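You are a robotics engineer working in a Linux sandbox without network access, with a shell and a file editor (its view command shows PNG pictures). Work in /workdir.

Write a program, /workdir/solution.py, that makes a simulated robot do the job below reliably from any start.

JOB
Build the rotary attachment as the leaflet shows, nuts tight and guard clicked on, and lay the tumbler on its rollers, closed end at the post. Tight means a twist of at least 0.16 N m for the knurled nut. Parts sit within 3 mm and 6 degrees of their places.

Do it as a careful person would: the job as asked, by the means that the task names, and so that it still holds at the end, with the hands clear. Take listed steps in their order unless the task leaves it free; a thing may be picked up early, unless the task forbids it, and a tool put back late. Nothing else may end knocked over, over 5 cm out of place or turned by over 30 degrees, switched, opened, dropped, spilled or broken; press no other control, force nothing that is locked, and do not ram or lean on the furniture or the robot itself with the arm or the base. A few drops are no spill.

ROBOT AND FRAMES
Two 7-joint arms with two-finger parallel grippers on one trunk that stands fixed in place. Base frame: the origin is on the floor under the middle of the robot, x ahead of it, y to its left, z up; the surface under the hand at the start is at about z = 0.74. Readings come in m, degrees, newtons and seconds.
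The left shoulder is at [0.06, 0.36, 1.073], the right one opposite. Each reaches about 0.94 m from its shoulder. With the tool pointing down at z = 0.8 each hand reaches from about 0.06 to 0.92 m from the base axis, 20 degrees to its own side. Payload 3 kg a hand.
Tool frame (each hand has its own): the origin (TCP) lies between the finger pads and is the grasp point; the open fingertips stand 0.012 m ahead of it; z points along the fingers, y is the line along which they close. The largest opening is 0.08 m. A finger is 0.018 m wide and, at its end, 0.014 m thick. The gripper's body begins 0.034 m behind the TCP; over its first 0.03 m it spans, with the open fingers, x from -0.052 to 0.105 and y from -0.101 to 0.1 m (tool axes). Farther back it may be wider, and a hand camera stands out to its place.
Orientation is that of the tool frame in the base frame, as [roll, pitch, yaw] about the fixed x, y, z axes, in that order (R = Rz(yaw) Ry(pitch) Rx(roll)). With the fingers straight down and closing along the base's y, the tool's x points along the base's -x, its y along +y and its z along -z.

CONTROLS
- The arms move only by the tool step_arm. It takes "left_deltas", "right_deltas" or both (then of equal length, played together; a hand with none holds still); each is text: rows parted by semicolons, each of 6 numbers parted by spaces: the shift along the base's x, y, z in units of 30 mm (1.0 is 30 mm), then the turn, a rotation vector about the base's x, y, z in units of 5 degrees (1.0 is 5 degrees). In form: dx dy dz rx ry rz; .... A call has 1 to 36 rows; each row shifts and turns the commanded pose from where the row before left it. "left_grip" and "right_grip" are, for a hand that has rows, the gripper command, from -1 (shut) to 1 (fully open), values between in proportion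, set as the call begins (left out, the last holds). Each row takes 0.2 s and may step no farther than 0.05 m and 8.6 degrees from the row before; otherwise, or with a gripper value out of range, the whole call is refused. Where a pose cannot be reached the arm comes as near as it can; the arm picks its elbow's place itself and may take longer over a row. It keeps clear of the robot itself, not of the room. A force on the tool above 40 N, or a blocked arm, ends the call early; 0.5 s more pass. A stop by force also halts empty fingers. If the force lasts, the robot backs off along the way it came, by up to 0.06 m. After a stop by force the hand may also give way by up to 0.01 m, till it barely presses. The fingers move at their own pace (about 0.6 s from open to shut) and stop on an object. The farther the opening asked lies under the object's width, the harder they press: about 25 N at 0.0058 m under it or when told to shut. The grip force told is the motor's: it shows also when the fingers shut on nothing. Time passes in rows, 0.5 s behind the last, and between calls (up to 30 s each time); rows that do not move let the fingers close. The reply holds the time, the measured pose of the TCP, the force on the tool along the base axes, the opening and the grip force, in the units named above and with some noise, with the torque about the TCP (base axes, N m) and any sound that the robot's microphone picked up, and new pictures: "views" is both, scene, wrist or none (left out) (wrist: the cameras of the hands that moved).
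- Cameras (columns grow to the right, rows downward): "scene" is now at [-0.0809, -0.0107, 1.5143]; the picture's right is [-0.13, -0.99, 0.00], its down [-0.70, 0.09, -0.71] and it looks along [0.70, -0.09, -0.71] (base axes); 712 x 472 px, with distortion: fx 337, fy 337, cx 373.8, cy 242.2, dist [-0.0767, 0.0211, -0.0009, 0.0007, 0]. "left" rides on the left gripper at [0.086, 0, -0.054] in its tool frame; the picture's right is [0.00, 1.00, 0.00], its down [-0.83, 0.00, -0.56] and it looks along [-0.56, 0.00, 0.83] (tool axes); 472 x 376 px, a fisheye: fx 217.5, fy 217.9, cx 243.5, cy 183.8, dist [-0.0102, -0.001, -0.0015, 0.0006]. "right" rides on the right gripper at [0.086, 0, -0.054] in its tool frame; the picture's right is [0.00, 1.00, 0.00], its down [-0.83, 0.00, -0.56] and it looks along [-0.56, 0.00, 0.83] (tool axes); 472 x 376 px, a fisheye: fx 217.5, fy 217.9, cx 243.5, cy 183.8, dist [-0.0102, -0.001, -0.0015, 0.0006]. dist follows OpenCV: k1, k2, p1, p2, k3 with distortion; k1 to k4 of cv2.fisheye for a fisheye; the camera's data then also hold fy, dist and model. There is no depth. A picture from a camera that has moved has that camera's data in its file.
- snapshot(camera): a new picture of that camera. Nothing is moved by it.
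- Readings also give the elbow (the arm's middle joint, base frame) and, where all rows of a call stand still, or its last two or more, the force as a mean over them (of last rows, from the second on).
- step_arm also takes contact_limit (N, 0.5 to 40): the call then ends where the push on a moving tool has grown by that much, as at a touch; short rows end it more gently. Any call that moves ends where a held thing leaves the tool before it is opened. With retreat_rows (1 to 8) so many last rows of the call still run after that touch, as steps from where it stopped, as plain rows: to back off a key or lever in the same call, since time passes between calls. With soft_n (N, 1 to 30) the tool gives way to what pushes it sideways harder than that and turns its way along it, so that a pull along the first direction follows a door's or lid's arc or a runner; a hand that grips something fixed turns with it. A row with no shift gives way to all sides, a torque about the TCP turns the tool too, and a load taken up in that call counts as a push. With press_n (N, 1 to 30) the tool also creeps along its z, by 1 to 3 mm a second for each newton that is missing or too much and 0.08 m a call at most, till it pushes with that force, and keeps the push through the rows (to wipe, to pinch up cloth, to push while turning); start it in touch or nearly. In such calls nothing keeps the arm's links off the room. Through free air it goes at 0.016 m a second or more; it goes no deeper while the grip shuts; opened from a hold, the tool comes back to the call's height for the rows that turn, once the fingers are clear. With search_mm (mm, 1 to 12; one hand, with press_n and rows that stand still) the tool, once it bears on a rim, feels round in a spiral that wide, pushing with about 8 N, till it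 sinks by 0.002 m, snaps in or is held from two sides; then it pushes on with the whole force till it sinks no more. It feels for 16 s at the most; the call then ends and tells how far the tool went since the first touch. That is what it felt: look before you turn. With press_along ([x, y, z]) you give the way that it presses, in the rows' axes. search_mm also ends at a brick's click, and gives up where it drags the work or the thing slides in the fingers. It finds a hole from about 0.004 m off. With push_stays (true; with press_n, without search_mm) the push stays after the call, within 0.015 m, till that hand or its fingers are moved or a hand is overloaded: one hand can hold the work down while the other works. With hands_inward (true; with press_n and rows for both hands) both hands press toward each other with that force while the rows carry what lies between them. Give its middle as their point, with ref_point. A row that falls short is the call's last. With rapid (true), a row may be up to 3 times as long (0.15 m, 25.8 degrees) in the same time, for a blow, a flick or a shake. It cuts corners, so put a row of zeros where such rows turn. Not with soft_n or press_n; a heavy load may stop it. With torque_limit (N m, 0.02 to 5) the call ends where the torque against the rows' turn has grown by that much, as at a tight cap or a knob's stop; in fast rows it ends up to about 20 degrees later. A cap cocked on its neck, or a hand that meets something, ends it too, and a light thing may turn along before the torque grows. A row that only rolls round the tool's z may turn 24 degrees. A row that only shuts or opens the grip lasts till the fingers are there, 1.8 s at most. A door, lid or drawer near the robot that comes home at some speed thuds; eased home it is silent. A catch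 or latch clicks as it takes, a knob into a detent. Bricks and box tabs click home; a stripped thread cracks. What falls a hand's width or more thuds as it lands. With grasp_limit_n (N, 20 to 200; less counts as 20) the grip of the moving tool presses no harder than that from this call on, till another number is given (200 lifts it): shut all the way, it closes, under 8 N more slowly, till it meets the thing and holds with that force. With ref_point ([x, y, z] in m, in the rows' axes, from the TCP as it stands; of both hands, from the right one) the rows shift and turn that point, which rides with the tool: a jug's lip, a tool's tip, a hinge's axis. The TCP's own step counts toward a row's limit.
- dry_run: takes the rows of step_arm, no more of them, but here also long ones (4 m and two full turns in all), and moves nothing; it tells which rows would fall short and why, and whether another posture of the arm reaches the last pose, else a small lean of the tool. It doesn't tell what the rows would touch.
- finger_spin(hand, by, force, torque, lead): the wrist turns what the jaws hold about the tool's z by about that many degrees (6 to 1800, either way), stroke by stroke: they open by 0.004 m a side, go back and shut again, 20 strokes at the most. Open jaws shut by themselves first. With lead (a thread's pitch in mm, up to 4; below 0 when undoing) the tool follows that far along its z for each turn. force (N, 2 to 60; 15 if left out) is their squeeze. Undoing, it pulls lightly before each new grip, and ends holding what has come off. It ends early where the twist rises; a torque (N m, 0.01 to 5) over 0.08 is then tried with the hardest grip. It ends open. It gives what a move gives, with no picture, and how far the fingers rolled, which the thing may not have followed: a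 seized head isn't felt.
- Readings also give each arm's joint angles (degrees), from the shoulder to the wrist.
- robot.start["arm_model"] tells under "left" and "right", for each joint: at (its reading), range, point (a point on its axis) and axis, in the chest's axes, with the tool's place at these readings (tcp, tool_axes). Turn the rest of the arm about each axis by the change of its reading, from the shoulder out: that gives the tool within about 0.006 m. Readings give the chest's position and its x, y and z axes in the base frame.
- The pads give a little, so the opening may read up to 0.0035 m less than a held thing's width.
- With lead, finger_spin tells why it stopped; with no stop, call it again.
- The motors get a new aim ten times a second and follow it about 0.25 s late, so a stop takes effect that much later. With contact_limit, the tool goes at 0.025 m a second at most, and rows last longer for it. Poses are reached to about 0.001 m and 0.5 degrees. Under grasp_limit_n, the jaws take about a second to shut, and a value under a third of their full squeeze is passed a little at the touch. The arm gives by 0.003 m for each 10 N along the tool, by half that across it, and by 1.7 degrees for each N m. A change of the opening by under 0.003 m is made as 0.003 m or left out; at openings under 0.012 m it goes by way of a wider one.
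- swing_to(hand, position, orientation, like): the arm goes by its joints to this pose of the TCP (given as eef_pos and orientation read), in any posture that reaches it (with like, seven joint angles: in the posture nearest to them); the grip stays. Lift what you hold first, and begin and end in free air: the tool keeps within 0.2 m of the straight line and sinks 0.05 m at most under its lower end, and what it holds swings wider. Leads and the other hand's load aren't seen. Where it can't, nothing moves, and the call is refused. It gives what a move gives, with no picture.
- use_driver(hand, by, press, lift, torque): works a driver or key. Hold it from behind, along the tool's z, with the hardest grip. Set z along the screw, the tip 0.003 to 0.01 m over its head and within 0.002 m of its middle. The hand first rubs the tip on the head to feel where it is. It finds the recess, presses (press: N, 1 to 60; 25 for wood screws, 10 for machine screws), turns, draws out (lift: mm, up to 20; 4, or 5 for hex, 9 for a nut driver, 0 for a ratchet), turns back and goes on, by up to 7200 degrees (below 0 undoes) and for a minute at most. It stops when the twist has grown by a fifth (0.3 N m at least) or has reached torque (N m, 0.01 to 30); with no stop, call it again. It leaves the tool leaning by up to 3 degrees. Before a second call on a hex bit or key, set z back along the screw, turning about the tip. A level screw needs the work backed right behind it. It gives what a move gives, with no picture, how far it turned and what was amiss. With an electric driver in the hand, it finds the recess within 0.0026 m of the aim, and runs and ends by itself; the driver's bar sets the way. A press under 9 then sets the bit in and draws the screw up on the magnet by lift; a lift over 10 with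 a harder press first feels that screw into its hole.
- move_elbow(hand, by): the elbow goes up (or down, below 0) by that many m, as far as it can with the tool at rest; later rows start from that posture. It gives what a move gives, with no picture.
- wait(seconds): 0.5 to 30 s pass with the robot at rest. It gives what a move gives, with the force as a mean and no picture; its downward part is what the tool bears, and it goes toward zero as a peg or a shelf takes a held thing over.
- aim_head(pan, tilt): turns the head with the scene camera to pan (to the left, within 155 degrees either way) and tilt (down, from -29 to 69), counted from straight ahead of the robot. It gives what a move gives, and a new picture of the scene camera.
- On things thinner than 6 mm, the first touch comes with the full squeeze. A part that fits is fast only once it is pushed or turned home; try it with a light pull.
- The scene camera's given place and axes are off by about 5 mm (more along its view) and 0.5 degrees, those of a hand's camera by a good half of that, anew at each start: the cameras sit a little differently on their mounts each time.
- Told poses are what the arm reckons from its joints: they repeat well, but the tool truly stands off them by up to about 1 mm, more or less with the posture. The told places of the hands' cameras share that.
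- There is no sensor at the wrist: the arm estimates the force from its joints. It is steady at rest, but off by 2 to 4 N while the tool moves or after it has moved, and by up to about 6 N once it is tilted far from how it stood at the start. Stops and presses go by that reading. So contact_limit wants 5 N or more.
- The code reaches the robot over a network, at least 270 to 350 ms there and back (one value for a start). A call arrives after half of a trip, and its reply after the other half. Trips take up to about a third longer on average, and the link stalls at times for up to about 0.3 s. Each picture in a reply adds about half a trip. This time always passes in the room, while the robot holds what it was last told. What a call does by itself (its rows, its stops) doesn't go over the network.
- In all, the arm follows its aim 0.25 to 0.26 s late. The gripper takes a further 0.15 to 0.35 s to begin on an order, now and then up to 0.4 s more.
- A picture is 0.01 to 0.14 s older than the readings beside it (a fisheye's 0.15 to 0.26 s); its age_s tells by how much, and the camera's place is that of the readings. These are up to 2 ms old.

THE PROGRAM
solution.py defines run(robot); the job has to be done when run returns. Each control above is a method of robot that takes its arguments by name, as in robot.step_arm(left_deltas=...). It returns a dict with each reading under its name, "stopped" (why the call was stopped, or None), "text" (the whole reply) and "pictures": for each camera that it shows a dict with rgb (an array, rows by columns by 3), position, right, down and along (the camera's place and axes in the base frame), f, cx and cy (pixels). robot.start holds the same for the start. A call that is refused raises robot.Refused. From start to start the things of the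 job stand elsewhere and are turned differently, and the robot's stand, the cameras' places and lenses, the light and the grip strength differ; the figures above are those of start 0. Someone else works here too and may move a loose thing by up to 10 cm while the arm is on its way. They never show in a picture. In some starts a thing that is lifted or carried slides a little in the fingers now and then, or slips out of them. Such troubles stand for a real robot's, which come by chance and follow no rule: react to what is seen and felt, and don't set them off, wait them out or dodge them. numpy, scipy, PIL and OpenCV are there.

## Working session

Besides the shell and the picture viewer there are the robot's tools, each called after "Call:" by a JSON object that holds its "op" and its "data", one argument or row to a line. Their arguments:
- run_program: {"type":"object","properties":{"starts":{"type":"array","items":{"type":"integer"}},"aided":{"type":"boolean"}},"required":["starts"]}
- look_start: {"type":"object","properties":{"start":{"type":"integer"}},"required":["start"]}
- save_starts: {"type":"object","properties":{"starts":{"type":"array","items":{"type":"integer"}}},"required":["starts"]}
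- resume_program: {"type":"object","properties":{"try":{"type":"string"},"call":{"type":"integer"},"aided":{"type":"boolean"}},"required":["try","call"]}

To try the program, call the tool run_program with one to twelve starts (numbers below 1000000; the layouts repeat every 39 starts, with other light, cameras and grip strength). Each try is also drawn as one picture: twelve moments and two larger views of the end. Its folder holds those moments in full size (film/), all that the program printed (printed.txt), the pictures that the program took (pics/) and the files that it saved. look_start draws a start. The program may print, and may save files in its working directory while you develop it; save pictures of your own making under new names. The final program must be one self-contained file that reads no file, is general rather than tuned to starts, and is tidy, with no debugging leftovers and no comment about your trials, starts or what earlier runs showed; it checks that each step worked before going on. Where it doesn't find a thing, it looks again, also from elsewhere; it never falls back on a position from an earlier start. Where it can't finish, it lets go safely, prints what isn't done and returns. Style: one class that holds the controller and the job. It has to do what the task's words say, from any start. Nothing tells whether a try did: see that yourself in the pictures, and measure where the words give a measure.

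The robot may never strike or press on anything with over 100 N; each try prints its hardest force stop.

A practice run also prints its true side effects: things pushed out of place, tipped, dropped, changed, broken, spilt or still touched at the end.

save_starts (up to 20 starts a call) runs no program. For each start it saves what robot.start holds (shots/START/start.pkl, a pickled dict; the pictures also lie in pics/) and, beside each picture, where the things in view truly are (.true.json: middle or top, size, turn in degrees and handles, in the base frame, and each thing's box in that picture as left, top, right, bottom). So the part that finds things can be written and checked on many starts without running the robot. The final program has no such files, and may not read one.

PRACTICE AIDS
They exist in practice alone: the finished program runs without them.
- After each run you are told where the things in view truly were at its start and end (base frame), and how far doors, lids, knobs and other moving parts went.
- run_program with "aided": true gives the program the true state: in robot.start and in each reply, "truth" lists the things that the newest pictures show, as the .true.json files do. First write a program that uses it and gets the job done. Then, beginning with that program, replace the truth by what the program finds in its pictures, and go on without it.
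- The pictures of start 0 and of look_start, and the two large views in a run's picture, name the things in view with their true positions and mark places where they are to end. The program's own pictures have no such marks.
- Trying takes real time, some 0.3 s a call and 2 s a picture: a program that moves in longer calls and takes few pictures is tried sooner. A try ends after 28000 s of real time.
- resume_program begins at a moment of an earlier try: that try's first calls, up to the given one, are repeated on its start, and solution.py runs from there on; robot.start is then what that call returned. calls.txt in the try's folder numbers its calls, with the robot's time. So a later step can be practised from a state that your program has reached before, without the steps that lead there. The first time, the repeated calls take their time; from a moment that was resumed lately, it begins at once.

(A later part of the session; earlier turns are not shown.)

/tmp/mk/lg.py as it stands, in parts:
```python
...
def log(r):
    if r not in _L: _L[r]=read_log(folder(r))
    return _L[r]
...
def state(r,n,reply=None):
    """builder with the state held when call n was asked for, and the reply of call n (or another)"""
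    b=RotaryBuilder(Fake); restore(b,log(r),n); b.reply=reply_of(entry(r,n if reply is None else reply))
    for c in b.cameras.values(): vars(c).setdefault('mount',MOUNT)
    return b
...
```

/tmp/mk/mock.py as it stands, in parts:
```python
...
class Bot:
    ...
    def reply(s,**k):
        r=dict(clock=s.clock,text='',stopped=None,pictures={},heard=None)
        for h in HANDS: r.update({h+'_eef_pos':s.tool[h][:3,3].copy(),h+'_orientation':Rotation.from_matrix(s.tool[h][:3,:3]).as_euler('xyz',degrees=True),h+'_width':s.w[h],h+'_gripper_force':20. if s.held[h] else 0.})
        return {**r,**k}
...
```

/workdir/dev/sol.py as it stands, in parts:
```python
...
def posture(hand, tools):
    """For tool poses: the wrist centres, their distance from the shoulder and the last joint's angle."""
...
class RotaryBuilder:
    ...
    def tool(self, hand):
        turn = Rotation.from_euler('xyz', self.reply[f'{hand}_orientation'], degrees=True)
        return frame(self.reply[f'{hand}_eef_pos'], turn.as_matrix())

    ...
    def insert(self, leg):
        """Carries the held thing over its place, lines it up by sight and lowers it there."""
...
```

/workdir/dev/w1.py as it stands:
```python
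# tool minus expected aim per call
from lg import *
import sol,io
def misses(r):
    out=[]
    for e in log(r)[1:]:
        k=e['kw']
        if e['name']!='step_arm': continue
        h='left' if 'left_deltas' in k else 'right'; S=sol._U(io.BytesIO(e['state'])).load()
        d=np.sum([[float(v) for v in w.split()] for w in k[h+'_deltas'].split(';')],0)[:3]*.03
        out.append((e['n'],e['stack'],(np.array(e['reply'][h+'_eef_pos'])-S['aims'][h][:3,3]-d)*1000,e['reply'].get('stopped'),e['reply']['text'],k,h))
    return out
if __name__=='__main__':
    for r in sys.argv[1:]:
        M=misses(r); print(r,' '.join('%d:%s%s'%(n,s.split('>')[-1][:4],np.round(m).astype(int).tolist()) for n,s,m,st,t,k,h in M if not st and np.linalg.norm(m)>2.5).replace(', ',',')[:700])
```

```bash
cd /workdir/dev; python3 lg.py 020_start116 205 219; python3 lg.py 020_start116 246 254;  python3 lg.py 020_start112 232 242; python3 - <<'EOF'
import sys; sys.path.insert(0,'/workdir/dev')
from w1 import *
for r,ns in (('020_start112',(234,236,239,241)),('020_start106',(202,268)),('020_start85',(227,)),('020_start116',(216,217,254,263)),('020_start105',(361,365))):
  for n,s,m,st,t,k,h in misses(r):
    if n in ns:
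        b=state(r,n); print(r,n,m,np.round(posture(h,b.tool(h))[1:],3),b.reply[h+'_joint angles'],[l for l in t.split('\n') if not l.startswith(('left_','right_','chest','head','clock'))])
print(log('020_start112')[0]['reply']['arm_model']['left'])
EOF
```

```text
205 860.7 l take>take>home_in 2 [  0.1   0.2 -19.8   0.   -0.   -0.1] {} -> [594.2 199.9 804.8] F [0.6, -0.1, 1.0] w25.8  
206 863.3 l take>take>move 8 [  0.2   0.1 -34.9   0.   -0.   -0. ] {'contact_limit': 9} -> [594.4 200.2 770.1] F [-0.7, -0.8, 1.2] w25.8  
207 864.7 l take>take>grip 1 [0. 0. 0. 0. 0. 0.] {'left_grip': -1.0} -> [594.4 200.3 769.9] F [-0.8, -0.7, 1.5] w14.7  
208 867.8 l mount>insert>travel 11 [145.7 -77.9  68.6   0.   -0.1   1.4] {'views': 'wrist'} -> [740.1 122.  838.7] F [0.3, -0.8, 1.0] w14.7  
209 869.7 l mount>insert>home_in 2 [-1.2  1.4 -5.   0.1  0.   0.3] {} -> [739.  123.4 833.2] F [0.9, -1.6, 0.7] w14.7  
210 871.9 l insert>lower>move 6 [  0.    0.  -27.5   0.    0.    0. ] {'contact_limit': 7} -> [739.6 123.7 805.7] F [-0.6, -1.9, -0.2] w14.7  
211 873.7 l mount>let_go>grip 1 [0. 0. 0. 0. 0. 0.] {'left_grip': -0.47} -> [739.6 123.6 805.9] F [-0.5, -0.7, 1.3] w21.6  
212 875.5 l mount>let_go>move 5 [ 0.   0.1 55.   0.   0.   0. ] {'views': 'wrist'} -> [739.  123.8 861.3] F [0.4, -0.7, -0.3] w21.6  
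213 885.1 l take>take>travel 36 [-136.6   29.3  -36.6   67.9  -43.8 -162.6] {'left_grip': -0.35, 'views': 'wrist'} -> [603.5 153.4 824.8] F [-0.3, -1.1, 1.3] w25.6  
214 886.6 l take>take>home_in 2 [  0.5  -0.1 -20.    0.   -0.1  -0.1] {} -> [603.3 153.  805.1] F [0.3, -0.4, 1.1] w25.6  
215 889.2 l take>take>move 8 [  0.    0.  -35.1   0.    0.    0. ] {'contact_limit': 9} -> [603.8 153.3 769.9] F [0.0, 0.5, 1.3] w25.6  
216 890.7 l take>take>grip 1 [0. 0. 0. 0. 0. 0.] {'left_grip': -1.0} -> [603.7 153.1 769.7] F [0.0, 0.7, 1.3] w14.9  
217 894.1 l mount>insert>travel 14 [ 146.3 -202.3   68.1   -0.     0.     0.6] {'views': 'wrist'} -> [747.7 -46.3 846.2] F [-0.3, 0.3, 1.5] w14.9  
218 896.0 l mount>insert>travel 2 [ 2.3  0.7 -0.1  0.  -0.   0.3] {'views': 'wrist'} -> [749.4 -44.8 846.4] F [0.1, -0.2, -0.1] w14.9  
219 898.4 l mount>insert>travel 2 [-0.6 -0.1  0.3  0.  -0.  -0. ] {'views': 'wrist'} -> [749.5 -44.7 846.4] F [0.1, -0.2, -0.2] w14.9  
246 958.0 l recover>let_go>grip 1 [0. 0. 0. 0. 0. 0.] {'left_grip': -0.84} -> [598.5 264.7 763.4] F [0.3, -0.6, 0.8] w6.1  
247 959.8 l recover>let_go>move 5 [ 0.  -0.1 55.   0.   0.   0. ] {'views': 'wrist'} -> [598.3 264.8 818.6] F [-0.2, -1.9, 0.9] w6.1  
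248 963.1 l look_around>look_at>travel 11 [ -8.1   8.1  22.    2.3   8.  -52.8] {'left_grip': 1.0, 'views': 'wrist'} -> [590.2 272.8 840.7] F [-1.1, -1.7, 0.9] w80.0  
249 967.8 l look_around>look_at>travel 18 [  0.  -20.8  -0.1   0.   -0.   90. ] {'left_grip': 1.0, 'views': 'wrist'} -> [590.2 252.6 841. ] F [0.4, -0.4, 0.5] w80.0  
250 970.8 l take>take>travel 9 [  7.8  16.8 -28.8   7.1 -13.9 -34.9] {'left_grip': -0.35, 'views': 'wrist'} -> [598.5 269.2 812.3] F [0.6, -0.9, 0.9] w26.5  
251 972.4 l take>take>home_in 2 [  0.2  -0.1 -20.1  -0.    0.   -0.1] {} -> [598.3 268.9 791.5] F [0.1, -0.6, 0.1] w26.5  
252 975.0 l take>take>move 8 [  0.    0.  -34.9  -0.    0.   -0. ] {'contact_limit': 9} -> [598.8 268.7 756.3] F [-0.7, -1.9, 1.1] w26.5  
253 976.4 l take>take>grip 1 [0. 0. 0. 0. 0. 0.] {'left_grip': -1.0} -> [598.8 268.7 756.3] F [-0.8, -1.9, 1.1] w14.9  
254 980.0 l mount>insert>travel 17 [ 145.  -317.5   81.     0.     0.    -7.9] {'views': 'wrist'} -> [725.7 -11.2 844.2] F [-0.8, -1.0, -0.4] w14.9  
232 747.5 r tighten>twist>grip 1 [0. 0. 0. 0. 0. 0.] {'right_grip': -0.22} -> [812.2  -7.4 822.9] F [-0.4, -1.3, 2.4] w30.9  
233 750.4 r tighten>twist 10 [ 1.4 -2.6  0.   0.   0.  80. ] {'rapid': True, 'views': 'wrist'} -> [814.7 -11.8 823.2] F [-2.9, -0.9, 1.7] w30.9  
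234 751.8 r tighten>twist>home_in 1 [ 0.  -0.6 -0.1 -0.1  0.  -0. ] {} -> [814.8 -11.7 823.4] F [-2.9, -0.8, 1.8] w30.9  
235 753.6 r tighten>twist>grip 1 [0. 0. 0. 0. 0. 0.] {'right_grip': -0.51} -> [814.6 -12.1 823.4] F [-2.2, -1.4, 1.5] w22.3  
236 756.2 r tighten>twist 9 [ -1.5   2.4  -0.3  -0.1   0.  -80. ] {'rapid': True} -> [812.   -7.5 823.9] F [-3.5, 1.5, 3.1] w22.3  
237 758.4 r tighten>twist>grip 1 [0. 0. 0. 0. 0. 0.] {'right_grip': -0.22} -> [812.   -7.4 823.9] F [-0.1, -1.2, 3.4] w31.2  
238 761.2 r tighten>twist 10 [ 1.5 -2.5  0.   0.   0.  80. ] {'rapid': True, 'views': 'wrist'} -> [814.9 -12.5 822.7] F [-1.1, -0.6, 0.9] w31.2  
239 762.5 r tighten>twist>home_in 1 [ 0.1 -0.4 -0.3 -0.  -0.1 -0. ] {} -> [815.  -12.4 822.9] F [-1.1, -0.6, 1.0] w31.2  
240 763.8 r tighten>twist>grip 1 [0. 0. 0. 0. 0. 0.] {'right_grip': -0.51} -> [814.7 -12.2 823.7] F [-0.6, 1.5, 2.4] w22.3  
241 766.4 r tighten>twist 9 [ -1.5   2.5  -0.3  -0.   -0.1 -80. ] {'rapid': True} -> [811.9  -7.4 823.4] F [-1.6, 5.5, 3.4] w22.3  
242 769.2 r tighten>twist>grip 1 [0. 0. 0. 0. 0. 0.] {'right_grip': -0.22} -> [811.9  -7.3 823.4] F [1.1, -1.2, 2.6] w31.4  
020_start112 234 [0.1  0.69 0.37] [  0.7  -63.44] [33.8, 68.5, -22.0, 53.2, 47.5, 51.2, -69.6] ["right joints allow a turn about the tool's z of: [190.0, -150.0]"]
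020_start112 236 [-1.25  2.34  1.09] [ 0.69 51.64] [53.6, 75.8, -49.0, 58.2, 43.1, 44.9, 25.3] ["right joints allow a turn about the tool's z of: [100.0, -260.0]"]
020_start112 239 [0.14 0.42 0.41] [  0.7  -63.14] [32.6, 68.3, -19.7, 53.0, 44.8, 51.1, -68.5] ["right joints allow a turn about the tool's z of: [190.0, -150.0]"]
020_start112 241 [-1.51  2.86  1.12] [ 0.69 51.58] [53.1, 75.1, -47.5, 58.5, 41.4, 44.3, 25.8] ["right joints allow a turn about the tool's z of: [100.0, -260.0]"]
020_start106 202 [-1.48  2.42  0.19] [ 0.7  75.37] [31.6, 66.5, -11.8, 52.8, -3.6, 55.4, 69.4] ["right joints allow a turn about the tool's z of: [60.0, -290.0]"]
020_start106 268 [-1.37  2.81  0.39] [ 0.7 76.1] [33.7, 67.3, -16.0, 53.1, 1.1, 54.9, 68.4] ["right joints allow a turn about the tool's z of: [60.0, -290.0]"]
020_start85 227 [-1.5   3.04  0.26] [ 0.71 66.87] [33.4, 69.8, -12.5, 47.5, -1.4, 55.2, 60.4] ["right joints allow a turn about the tool's z of: [60.0, -280.0]"]
020_start116 216 [0.23 0.04 0.01] [  0.44 -89.84] [145.5, -54.4, -126.8, 126.7, -138.8, 49.3, -58.8] ["left joints allow a turn about the tool's z of: [160.0, -210.0]"]
020_start116 217 [-2.11  2.91  8.44] [   0.62 -100.51] [163.6, -98.5, -93.6, 86.0, -142.4, 74.1, -100.3] ['left hand out of reach, approached as far as the arm can: row 12 (row 12: joint 1, 2 at its end (1 is at the shoulder); short by 0.003 m and 0.0 degrees)', "left joints allow a turn about the tool's z of: [110.0, -210.0]"]
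020_start116 254 [-17.79  37.46   6.5 ] [ 0.63 40.45] [163.7, -94.4, -90.3, 79.0, -108.1, 82.6, 66.6] ['left hand out of reach, approached as far as the arm can: row 13 (row 13: joint 1 at its end (1 is at the shoulder); short by 0.016 m and 0.0 degrees)', "left joints allow a turn about the tool's z of: [270.0, -50.0]", 'stops so far: 1, the hardest at 40 N']
020_start116 263 [-4.66 67.32  6.4 ] [ 0.65 24.22] [163.8, -94.4, -89.0, 72.7, -100.3, 85.2, 51.8] ['left hand out of reach, approached as far as the arm can: row 11 (row 11: joint 1 at its end (1 is at the shoulder); short by 0.009 m and 1.0 degrees)', "left joints allow a turn about the tool's z of: [260.0, -60.0]", 'stops so far: 1, the hardest at 40 N']
020_start105 361 [ 0.64  6.52 -1.  ] [ 0.69 76.57] [163.7, -98.7, -94.6, 59.2, -65.3, 55.2, 118.4] ['left hand out of reach, approached as far as the arm can: row 2 (row 2: joint 1, 2, 7 at its end (1 is at the shoulder); short by 0.004 m and 0.0 degrees)', "left joints allow a turn about the tool's z of: [320.0, 0.0]", 'stops so far: 1, the hardest at 40 N']
020_start105 365 [ 6.2   9.87 -7.92] [0.66 0.61] [163.7, -89.0, -92.2, 68.0, -84.8, 70.0, 35.5] ['left hand out of reach, approached as far as the arm can: row 19 (row 19: joint 1 at its end (1 is at the shoulder); short by 0.003 m and 7.0 degrees)', "left joints allow a turn about the tool's z of: [240.0, -80.0]", 'stops so far: 1, the hardest at 40 N']
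{'at': [1.5, -27.66, -0.83, 148.41, -0.38, 59.24, 0.92], 'range': [[-164.0, 164.0], [-99.0, 99.0], [-164.0, 164.0], [6.0, 174.0], [-164.0, 164.0], [-33.0, 179.0], [-209.0, 119.0]], 'point': [[0.06, 0.36, 0.0], [0.06, 0.36, 0.0], [-0.0866, 0.3638, 0.2799], [-0.0136, 0.3631, 0.3182], [0.3586, 0.3573, 0.1927], [0.3586, 0.3573, 0.1927], [0.4466, 0.3557, 0.0857]], 'axis': [[0.0, 0.0, -1.0], [0.0262, 0.9997, 0.0], [0.4641, -0.0122, -0.8857], [0.0133, 0.9999, -0.0067], [-0.8592, 0.0149, 0.5114], [0.0167, 0.9999, -0.0011], [-0.0001, 0.0011, 1.0]], 'slides': [False, False, False, False, False, False, False], 'tcp': [0.4466, 0.3556, -0.0143], 'tool_axes': [[-1.0, 0.0006, -0.0001], [0.0006, 1.0, -0.0011], [0.0001, -0.0011, -1.0]]}
```

```bash
cd /workdir; ls; wc -l parts/*; cat build.sh
```

```text
build.sh
dev
parts
pics
runs
shots
solution.py
src
start0
   198 parts/a_geom.py
   138 parts/b_parts.py
   365 parts/c_vision.py
   476 parts/d_plan.py
   548 parts/e_job.py
   314 parts/f_job.py
  2039 total
#!/bin/sh
# ./build.sh            -> dev/sol.py (with dev layer)
# ./build.sh go [extra] -> also solution.py with dev layer (+ extra line);  ./build.sh final -> clean solution.py
cd /workdir && cat parts/[a-y]_*.py dev/z_dev.py > dev/sol.py
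if [ "$1" = "go" ]; then cp dev/sol.py solution.py; echo "$2" >> solution.py; fi
if [ "$1" = "final" ]; then cat parts/[a-y]_*.py > solution.py; fi
Run 018 (aided 1,7,8,15,16,37): 1,16 ok. Found: neighbour's grey parts beyond yellow tape missed by carve; nut stroke pivot drift drags base; sight_base fallback weak; tumbler q low (mirror/table edges); false 5deg slide on end-on block; far blocks need rough grasps; rollers in 37 need closing tilt. dev/v9.py = height map picture, v10.py stroke misses
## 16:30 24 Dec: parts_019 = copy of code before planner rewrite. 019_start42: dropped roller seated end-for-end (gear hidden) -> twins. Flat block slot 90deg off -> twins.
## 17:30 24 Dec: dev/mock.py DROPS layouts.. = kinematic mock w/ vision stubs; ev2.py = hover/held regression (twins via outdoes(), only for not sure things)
```

```bash
cd /workdir; cat parts/a_geom.py parts/b_parts.py
```

```text
"""Builds the rotary attachment in the leaflet's order and lays the tumbler on its rollers.

Every part has a model made of boxes and rods. The hand cameras find the parts by colour and fit the
models to the edges in the pictures; the same models give a height map against which grasps, paths
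and hand-overs are planned. Each part is looked at before it is taken, in the hand above its pins,
and again when it is seated.
"""
import itertools
import math
from functools import lru_cache
from types import SimpleNamespace as Record

import cv2
import numpy as np
from scipy.spatial.transform import Rotation

MM = 0.001
X, Y, Z = np.eye(3)
TABLE = 0.74
HANDS = {'left': 1, 'right': -1}


# ---------------------------------------------------------------------------------------- geometry

def frame(at=(0, 0, 0), turn=None):
    """A rigid transform from a position and a rotation matrix."""
    T = np.eye(4)
    T[:3, 3] = at
    if turn is not None:
        T[:3, :3] = turn
    return T


def rot(axis, degrees):
    """The rotation matrix for a turn about a unit axis."""
    return cv2.Rodrigues(np.asarray(axis, float) * math.radians(degrees))[0]


def rotvec(turn):
    return Rotation.from_matrix(turn).as_rotvec()


def swing(start, end):
    """The smallest rotation that takes one unit vector to another."""
    axis = np.cross(start, end)
    if np.linalg.norm(axis) < 1e-9:
        axis = np.cross(start, np.roll(start, 1) + [0.1, 0.2, 0.3])
    return rot(unit(axis), angle(start, end))


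def angle(a, b):
    return math.degrees(math.acos(np.clip(np.dot(a, b), -1, 1)))


def unit(v):
    v = np.asarray(v, float)
    return v / (np.linalg.norm(v, axis=-1, keepdims=True) + 1e-12)


def inverse(T):
    return frame(-T[:3, :3].T @ T[:3, 3], T[:3, :3].T)


def carry(T, points):
    return np.asarray(points, float) @ T[:3, :3].T + T[:3, 3]


def shifted(T, shift):
    return frame(T[:3, 3] + shift, T[:3, :3])


def turned(T, turn, pivot):
    """A pose rotated about a point."""
    return frame(pivot + turn @ (T[:3, 3] - pivot), turn @ T[:3, :3])


def box(stuff, x, y, z):
    """A box from its bounds in millimetres."""
    bounds = np.sort(np.array([x, y, z], float)) * MM
    return Record(stuff=stuff, round=False, pose=frame(bounds.mean(1)), half=(bounds[:, 1] - bounds[:, 0]) / 2)


def rod(stuff, diameter, x, y, z):
    """A cylinder in millimetres; of x, y and z the one along its axis is a (low, high) pair."""
    axis = [np.ndim(v) for v in (x, y, z)].index(1)
    low, high = (x, y, z)[axis]
    turn = np.roll(np.eye(3), axis + 1, axis=0)
    return Record(stuff=stuff, round=True, pose=frame([np.mean(v) * MM for v in (x, y, z)], turn),
                  half=np.array([diameter, diameter, high - low]) * MM / 2)


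def moved(solid, T):
    return Record(stuff=solid.stuff, round=solid.round, pose=T @ solid.pose, half=solid.half)


def gather(placed):
    """Packs (shape, pose) pairs into arrays of solids in the base frame."""
    rows = [(i, solid, pose @ solid.pose) for i, (shape, pose) in enumerate(placed) for solid in shape]
    poses = np.array([r[2] for r in rows])
    return Record(owner=np.array([r[0] for r in rows]), stuff=np.array([r[1].stuff for r in rows]),
                  round=np.array([r[1].round for r in rows]), half=np.array([r[1].half for r in rows]),
                  R=poses[:, :3, :3], at=poses[:, :3, 3])


def cast(solids, origin, rays):
    """The first solid on each ray (-1 for none), the distance to it and its normal there."""
    o = np.einsum('mji,mj->mi', solids.R, origin - solids.at)
    reach = np.linalg.norm(solids.half, axis=1)[:, None]
    ahead = (solids.at - origin) @ rays.T
    m, n = np.nonzero((ahead > -reach) & (((solids.at - origin) ** 2).sum(1)[:, None] - ahead ** 2 < reach ** 2))
    o, h, is_round = o[m], solids.half[m], solids.round[m]
    d = np.einsum('kji,kj->ki', solids.R[m], rays[n])
    d[np.abs(d) < 1e-9] = 1e-9
    enter, leave = (-np.sign(d) * h - o) / d, (np.sign(d) * h - o) / d
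    a, b = (d[:, :2] ** 2).sum(1), (d[:, :2] * o[:, :2]).sum(1)
    root = np.sqrt(np.maximum(b * b - a * ((o[:, :2] ** 2).sum(1) - h[:, 0] ** 2), 0))
    enter[is_round, :2] = ((-b - root) / a)[is_round, None]
    leave[is_round, :2] = ((-b + root) / a)[is_round, None]
    t, face = enter.max(1), enter.argmax(1)
    hits = np.nonzero((t < leave.min(1)) & (t > 0))[0]
    hits = hits[np.argsort(-t[hits])]
    first = np.full(len(rays), -1)
    first[n[hits]] = hits
    seen = first >= 0
    k = first[seen]
    local = np.eye(3)[face[k]] * -np.sign(d[k])
    curved = is_round[k] & (face[k] < 2)
    local[curved] = unit((o[k] + t[k, None] * d[k]) * [1, 1, 0])[curved]
    index, distance, normal = np.full(len(rays), -1), np.full(len(rays), 9.0), np.zeros((len(rays), 3))
    index[seen], distance[seen], normal[seen] = m[k], t[k], np.einsum('kij,kj->ki', solids.R[m[k]], local)
    return index, distance, normal


def from_above(shape, pose, xs, ys):
    """The height (-1 where there is none) and the stuff of a shape over a grid."""
    eye = pose[:3, 3] + 100 * Z
    grid = np.stack(np.meshgrid(xs, ys, [pose[2, 3]], indexing='ij'), -1).reshape(-1, 3)
    solids = gather([(shape, pose)])
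    rays = unit(grid - eye)
    index, distance, _ = cast(solids, eye, rays)
    height = np.where(index >= 0, eye[2] + distance * rays[:, 2], -1)
    stuff = np.where(index >= 0, solids.stuff[index], '')
    return height.reshape(len(xs), -1).astype(np.float32), stuff.reshape(len(xs), -1)


def gap(shape, points):
    """The signed distance of points from a shape."""
    least = np.full(points.shape[:-1], np.inf)
    for solid in shape:
        local = carry(inverse(solid.pose), points)
        q = np.abs(local) - solid.half
        if solid.round:
            q = np.stack([np.hypot(local[..., 0], local[..., 1]) - solid.half[0], q[..., 2]], -1)
        least = np.minimum(least, np.linalg.norm(np.maximum(q, 0), axis=-1) + np.minimum(q.max(-1), 0))
    return least


def skin(shape, pitch):
    """Points spread over the surfaces of a shape."""
    points = []
    for solid in shape:
        axes = [np.linspace(-1, 1, int(2 * h / pitch) + 2) for h in solid.half]
        grid = np.stack(np.meshgrid(*axes), -1).reshape(-1, 3)
        grid = grid[np.abs(grid).max(1) == 1]
        if solid.round:
            grid[:, :2] = unit(grid[:, :2]) * np.abs(grid[:, :2]).max(1, keepdims=True)
        points.append(carry(solid.pose, grid * solid.half))
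    return np.vstack(points)


def creases(shape, eye, pitch):
    """Points and directions along the edges and outlines of a shape, for an eye in its frame."""
    points, tangents = [], []
    for solid in shape:
        radius, _, height = solid.half
        if solid.round:
            angles = np.linspace(0, 2 * np.pi, int(np.clip(2 * np.pi * radius / pitch, 6, 80)), endpoint=False)
            ring = np.stack([np.cos(angles), np.sin(angles), 0 * angles], 1)
            for end in (height, -height) if height > 0.3 * MM else (0,):
                points.append(carry(solid.pose, ring * radius + end * Z))
                tangents.append(ring[:, [1, 0, 2]] * [-1, 1, 0] @ solid.pose[:3, :3].T)
            ex, ey, _ = (eye - solid.pose[:3, 3]) @ solid.pose[:3, :3]
            spread = math.acos(min(1, radius / (math.hypot(ex, ey) + 1e-9)))
            sides = [math.atan2(ey, ex) + side * spread for side in (1, -1)]
            lines = [(2, radius * np.array([[math.cos(a), math.sin(a), 0] for a in sides]))]
        else:
            corners = np.array([[0, 1, 1], [0, 1, -1], [0, -1, 1], [0, -1, -1]])
            lines = [(axis, np.roll(corners, axis, 1) * solid.half) for axis in range(3)]
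        for axis, starts in lines:
            if solid.half[axis] > 0.3 * MM:
                count = int(np.clip(2 * solid.half[axis] / pitch, 2, 60))
                local = np.repeat(starts[:, None], count, 1)
                local[..., axis] = ((np.arange(count) + 0.5) / count * 2 - 1) * solid.half[axis]
                points.append(carry(solid.pose, local.reshape(-1, 3)))
                tangents.append(np.tile(solid.pose[:3, axis], (len(points[-1]), 1)))
    return np.vstack(points), np.vstack(tangents)


# ------------------------------------------------------------------------------------------- parts

SIDES = (1, -1)
PLATE_TOP = 14
ROWS = (-54.5, 118.5)
LYING = rot(Y, 90)


def kind_of(name, stuffs, shape, rests=(Z,), halves=False, twins=(), pinches=(), seats=(), sign=None, loose=False, entry=(0, 0, 0)):
    """A kind of thing.

    stuffs: the colours it is found by; rests: the own axes that can point up; halves: whether half a
    turn about its z leaves it the same; twins: turns (axis, degrees) after which it looks nearly the
    same; pinches: (point in mm, closing axis, width in mm, cost); seats: its places in the plate's
    frame; sign: the shape to scan for, if not the whole; loose: whether it often lies askew; entry:
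    where it is lowered to, from its seat, in mm.
    """
    is_round = all(solid.round for solid in shape)
    points = skin(shape, 4 * MM)
    bulk = max(shape, key=lambda solid: solid.half.prod()).stuff
    body = skin([solid for solid in shape if solid.stuff == bulk], 8 * MM)
    core = (body.min(0) + body.max(0)) / 2
    turns = range(0, 360, 15) if is_round else (0, 180) if halves else (0,)
    return Record(name=name, stuffs=stuffs.split(), shape=shape, rests=rests, round=is_round, pinches=pinches,
                  turns=np.array([frame(turn=rot(Z, a)) for a in turns]), twins=[turned(np.eye(4), rot(*twin), core) for twin in twins],
                  seats=seats, sign=sign or shape, loose=loose, entry=np.array(entry) * MM, skin=points, core=core,
                  middle=(points.min(0) + points.max(0)) / 2, radius=np.linalg.norm(np.ptp(points, axis=0)) / 2)


def thing_of(kind, pose):
    """A thing that is not built in yet. It is sure if it cannot have been taken for a look-alike pose."""
    return Record(kind=kind, pose=pose, seat=None, quality=0, sure=False)


def seat(u, v, height, turn=None):
    return frame(np.array([u, v, PLATE_TOP + height]) * MM, turn)


def pins(diameter, us, vs, top):
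    return [rod('steel', diameter, u, v, (13, top)) for u in us for v in vs]


BASE = kind_of('base', 'blue', [box('blue', (-140, 140), (-60, 60), (3, 13.3))]
               + pins(4.5, [-113.5], (29, -29), 27) + pins(4, [-80], (50, -50), 24) + pins(5.5, [90.5], [0], 36)
               + pins(4.5, ROWS, (35, -35), 58) + pins(4, ROWS, (13, -13), 25) + pins(5.5, ROWS, [0], 73),
               sign=[box('blue', (-140, 140), (-60, 60), (3, 13.3))])
TRAY = kind_of('tray', 'white', [box('white', (-45, 45), (-129, 129), (0, 5))]
               + [box('white', (22 * s, 31 * s), (20, 122), (5, 13)) for s in SIDES]
               + [rod('steel', 4, 0, y, (5, top)) for y, top in ((0, 12), (-55, 12), (-105, 22))],
               sign=[box('white', (-45, 45), (-129, 129), (0, 5))])
LEAFLET = kind_of('leaflet', 'white', [moved(box('white', (0, 1), (-211, 211), (0, 297)), frame(2 * MM * Z, rot(Y, 30)))],
                  sign=[box('white', (0, 16), (-211, 211), (0, 4))])
CRADLE = kind_of('cradle', 'white', [box('white', (-50, 68), (-29, 29), (0, 4))]
                 + [box('white', x, (-29, 29), (4, 10)) for x in ((-42, -30), (48, 60))]
                 + [box('white', x, (13.5 * s, 20 * s), (10, 25)) for x in ((-42, -30), (48, 60)) for s in SIDES])
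BLOCK = kind_of('bearing block', 'brass', [box('brass', (-8, 8), (-17, 17), (0, 26))]
                + [box('brass', (-8, 8), (5.5 * s, 17 * s), (26, 35)) for s in SIDES]
                + [rod('dark', 5.5, 0, 11 * s, z) for s in SIDES for z in ((35, 35.1), (-0.1, 0))],
                rests=(Z, X, Y, -Z), halves=True, twins=[(X, 90), (X, 180), (X, 270)],
                pinches=[((0, 0, 25), X, 16, 0), ((0, 0, 17), X, 16, 0.6), ((0, 0, 20), Y, 34, 1), ((0, 0, 28), Y, 34, 1.5),
                         ((0, 0, 9), Y, 34, 1.5)] + [((0, 8 * s, z), X, 16, 2) for s in SIDES for z in (9, 25)],
                seats=[seat(u, v, 0) for u in ROWS for v in (24, -24)])
MOTOR = kind_of('motor', 'black',
                [box('steel', (-21, 21), (-36, 36), (0, 8)), box('black', (-13, 13), (-20.4, 20.4), (8, 46)),
                 box('white', (-10.3, 10.3), (-7.1, 7.1), (46, 46.1)),
                 rod('steel', 5, (21, 29), 0, 24.5), rod('white', 19, (29, 39), 0, 24.5)]
                + [box('steel', (13 * s, 21 * s), (-21, 21), (8, 46)) for s in SIDES]
                + [rod('dark', 6.6, 0, 29 * s, (8, 8.1)) for s in SIDES],
                rests=(Z, X, -Z, unit([0, 0.93, -0.367]), unit([0, -0.93, -0.367]), -X), twins=[(Z, 180)],
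                pinches=[((0, 0, 32), Y, 41, 0), ((0, 0, 43), X, 42, 1), ((0, 0, 4), X, 42, 3)]
                + [((10 * s, 0, 34), Y, 41, 2) for s in SIDES]
                + [((0, y * s, z), X, 42, 3) for y, z in ((16, 40), (20, 30), (20, 18), (24, 5)) for s in SIDES],
                seats=[seat(-113.5, 0, 0)])
ROLLER = kind_of('roller', 'black', [rod('black', 26, 0, 0, (-65.5, 84)), rod('white', 30.5, 0, 0, (-107.5, -97.5)),
                                     rod('steel', 8, 0, 0, (-97.5, -65.5)), rod('steel', 8, 0, 0, (84, 108.5))],
                 rests=(X,), loose=True, twins=[(X, 180)],
                 pinches=[((0, 0, 8 + d), Y, 26, abs(d) / 40) for d in (0, -20, 20, -55, 60)],
                 seats=[seat(23.5, v, 30, LYING) for v in (24, -24)])
BAR = kind_of('keeper bar', 'red', [box('red', (-8, 8), (-42.8, 42.8), (0, 10.3))]
              + [rod('dark', d, 0, y, z) for d, y in ((6.5, 0), (5.5, 35), (5.5, -35)) for z in ((10.3, 10.4), (-0.1, 0))],
              rests=(Z, X), halves=True, loose=True, twins=[(Y, 90)],
              pinches=[((0, y, 8), X, 16, abs(y) / 25) for y in (0, 14, -14, 30, -30)] + [((6, 0, 5.15), Z, 10, 1)],
              seats=[seat(u, 0, 35) for u in ROWS])
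NUT = kind_of('knurled nut', 'black', [rod('black', 21.6, 0, 0, (4.6, 15)), rod('steel', 12, 0, 0, (0, 4.6)),
                                       rod('dark', 6, 0, 0, (15, 15.1)), rod('dark', 6, 0, 0, (-0.1, 0))],
              rests=(Z, unit(X + Z), X, -Z), loose=True, twins=[(X, 180)], pinches=[((0, 0, 11), Y, 22, 0)],
              seats=[seat(u, 0, 45) for u in ROWS], entry=(0, 0, 6))
GUARD = kind_of('gear guard', 'yellow', [box('yellow', (-9.5, 9.5), (-56, 56), (50, 54))]
                + [box('yellow', (-9.5, 9.5), (42 * s, 56 * s), (0, 50)) for s in SIDES],
                rests=(Z, X, -Z), halves=True,
                pinches=[((0, y, 53), X, 19, abs(y) / 60) for y in (0, 33, -33)]
                + [((0, 49 * s, 50), X, 19, 0.4) for s in SIDES] + [((0, 49 * s, z), Y, 14, 2) for s in SIDES for z in (12, 22, 29)],
                seats=[seat(-80, 0, 0)])
POST = kind_of('stop post', 'green white', [rod('white', 10, 0, 0, (0, 1.6)), rod('white', 13.9, 0, 0, (1.6, 78)),
                                            rod('green', 13.9, 0, 0, (78, 95.5))],
               rests=(Z, X), pinches=[((0, 0, 84), Y, 14, 0), ((0, 0, 62), Y, 14, 0.5)], seats=[seat(90.5, 0, 0)])
TUMBLER = kind_of('tumbler', 'black mirror', [rod('mirror', 56.4, 0, 0, (0, 112)), rod('black', 53.2, 0, 0, (112, 112.1))],
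                  rests=(Z, X), twins=[(X, 180)], pinches=[((0, 0, z), Y, 56, (z - 56) / 40) for z in (56, 75, 85, 92, 99)],
                  seats=[seat(82.5, 0, 63.2, LYING.T)], entry=(-7, 0, 0))
ORDER = (BLOCK, MOTOR, ROLLER, BAR, NUT, GUARD, POST, TUMBLER)

HAND_BODY = [box('hand', (-21, 21), (-103, 103), (-100, -34)), box('hand', (20, 105), (-13, 13), (-85, -40)),
             box('hand', (-52, -20), (-25, 25), (-85, -38)), rod('hand', 96, 0, 0, (-260, -100))]


def fingers(opening, grow=0):
    """Both fingers in the tool frame at an opening (m), thickened by some millimetres."""
    inner = opening / MM / 2
    pieces = ((9, 0, 14.5, -6, 12), (9.5, 4, 21, -14, -5), (10.5, 3, 28, -34, -14))
    return [box('hand', (-w - grow, w + grow), (s * (inner + near), s * (inner + far + grow)), (back - grow, tip + grow))
            for w, near, far, back, tip in pieces for s in SIDES]


def resting(kind, up, yaw, at):
    """The pose of a thing that stands over a point with the given own axis up."""
    turn = rot(Z, yaw) @ swing(up, Z)
    centre = turn @ kind.middle
    return frame(np.asarray(at) - [centre[0], centre[1], (kind.skin @ turn[2]).min()], turn)


def middle(thing):
    return carry(thing.pose, thing.kind.middle)


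def mismatch(kind, a, b):
    """The distance (m) and the angle (degrees) between two poses of a thing, symmetry allowed for."""
    distance = np.linalg.norm(carry(a, kind.middle) - carry(b, kind.middle))
    if kind.round:
        return distance, angle(a[:3, 2], b[:3, 2])
    return distance, math.degrees(min(np.linalg.norm(rotvec((a @ turn)[:3, :3] @ b[:3, :3].T)) for turn in kind.turns))


def overlap(a, b):
    """Whether two things would be in the same place."""
    inside = gap(b.kind.shape, carry(inverse(b.pose) @ a.pose, a.kind.skin)).min() < -4 * MM
    return inside or (a.kind is b.kind and np.linalg.norm(middle(a) - middle(b)) < 0.012)
```

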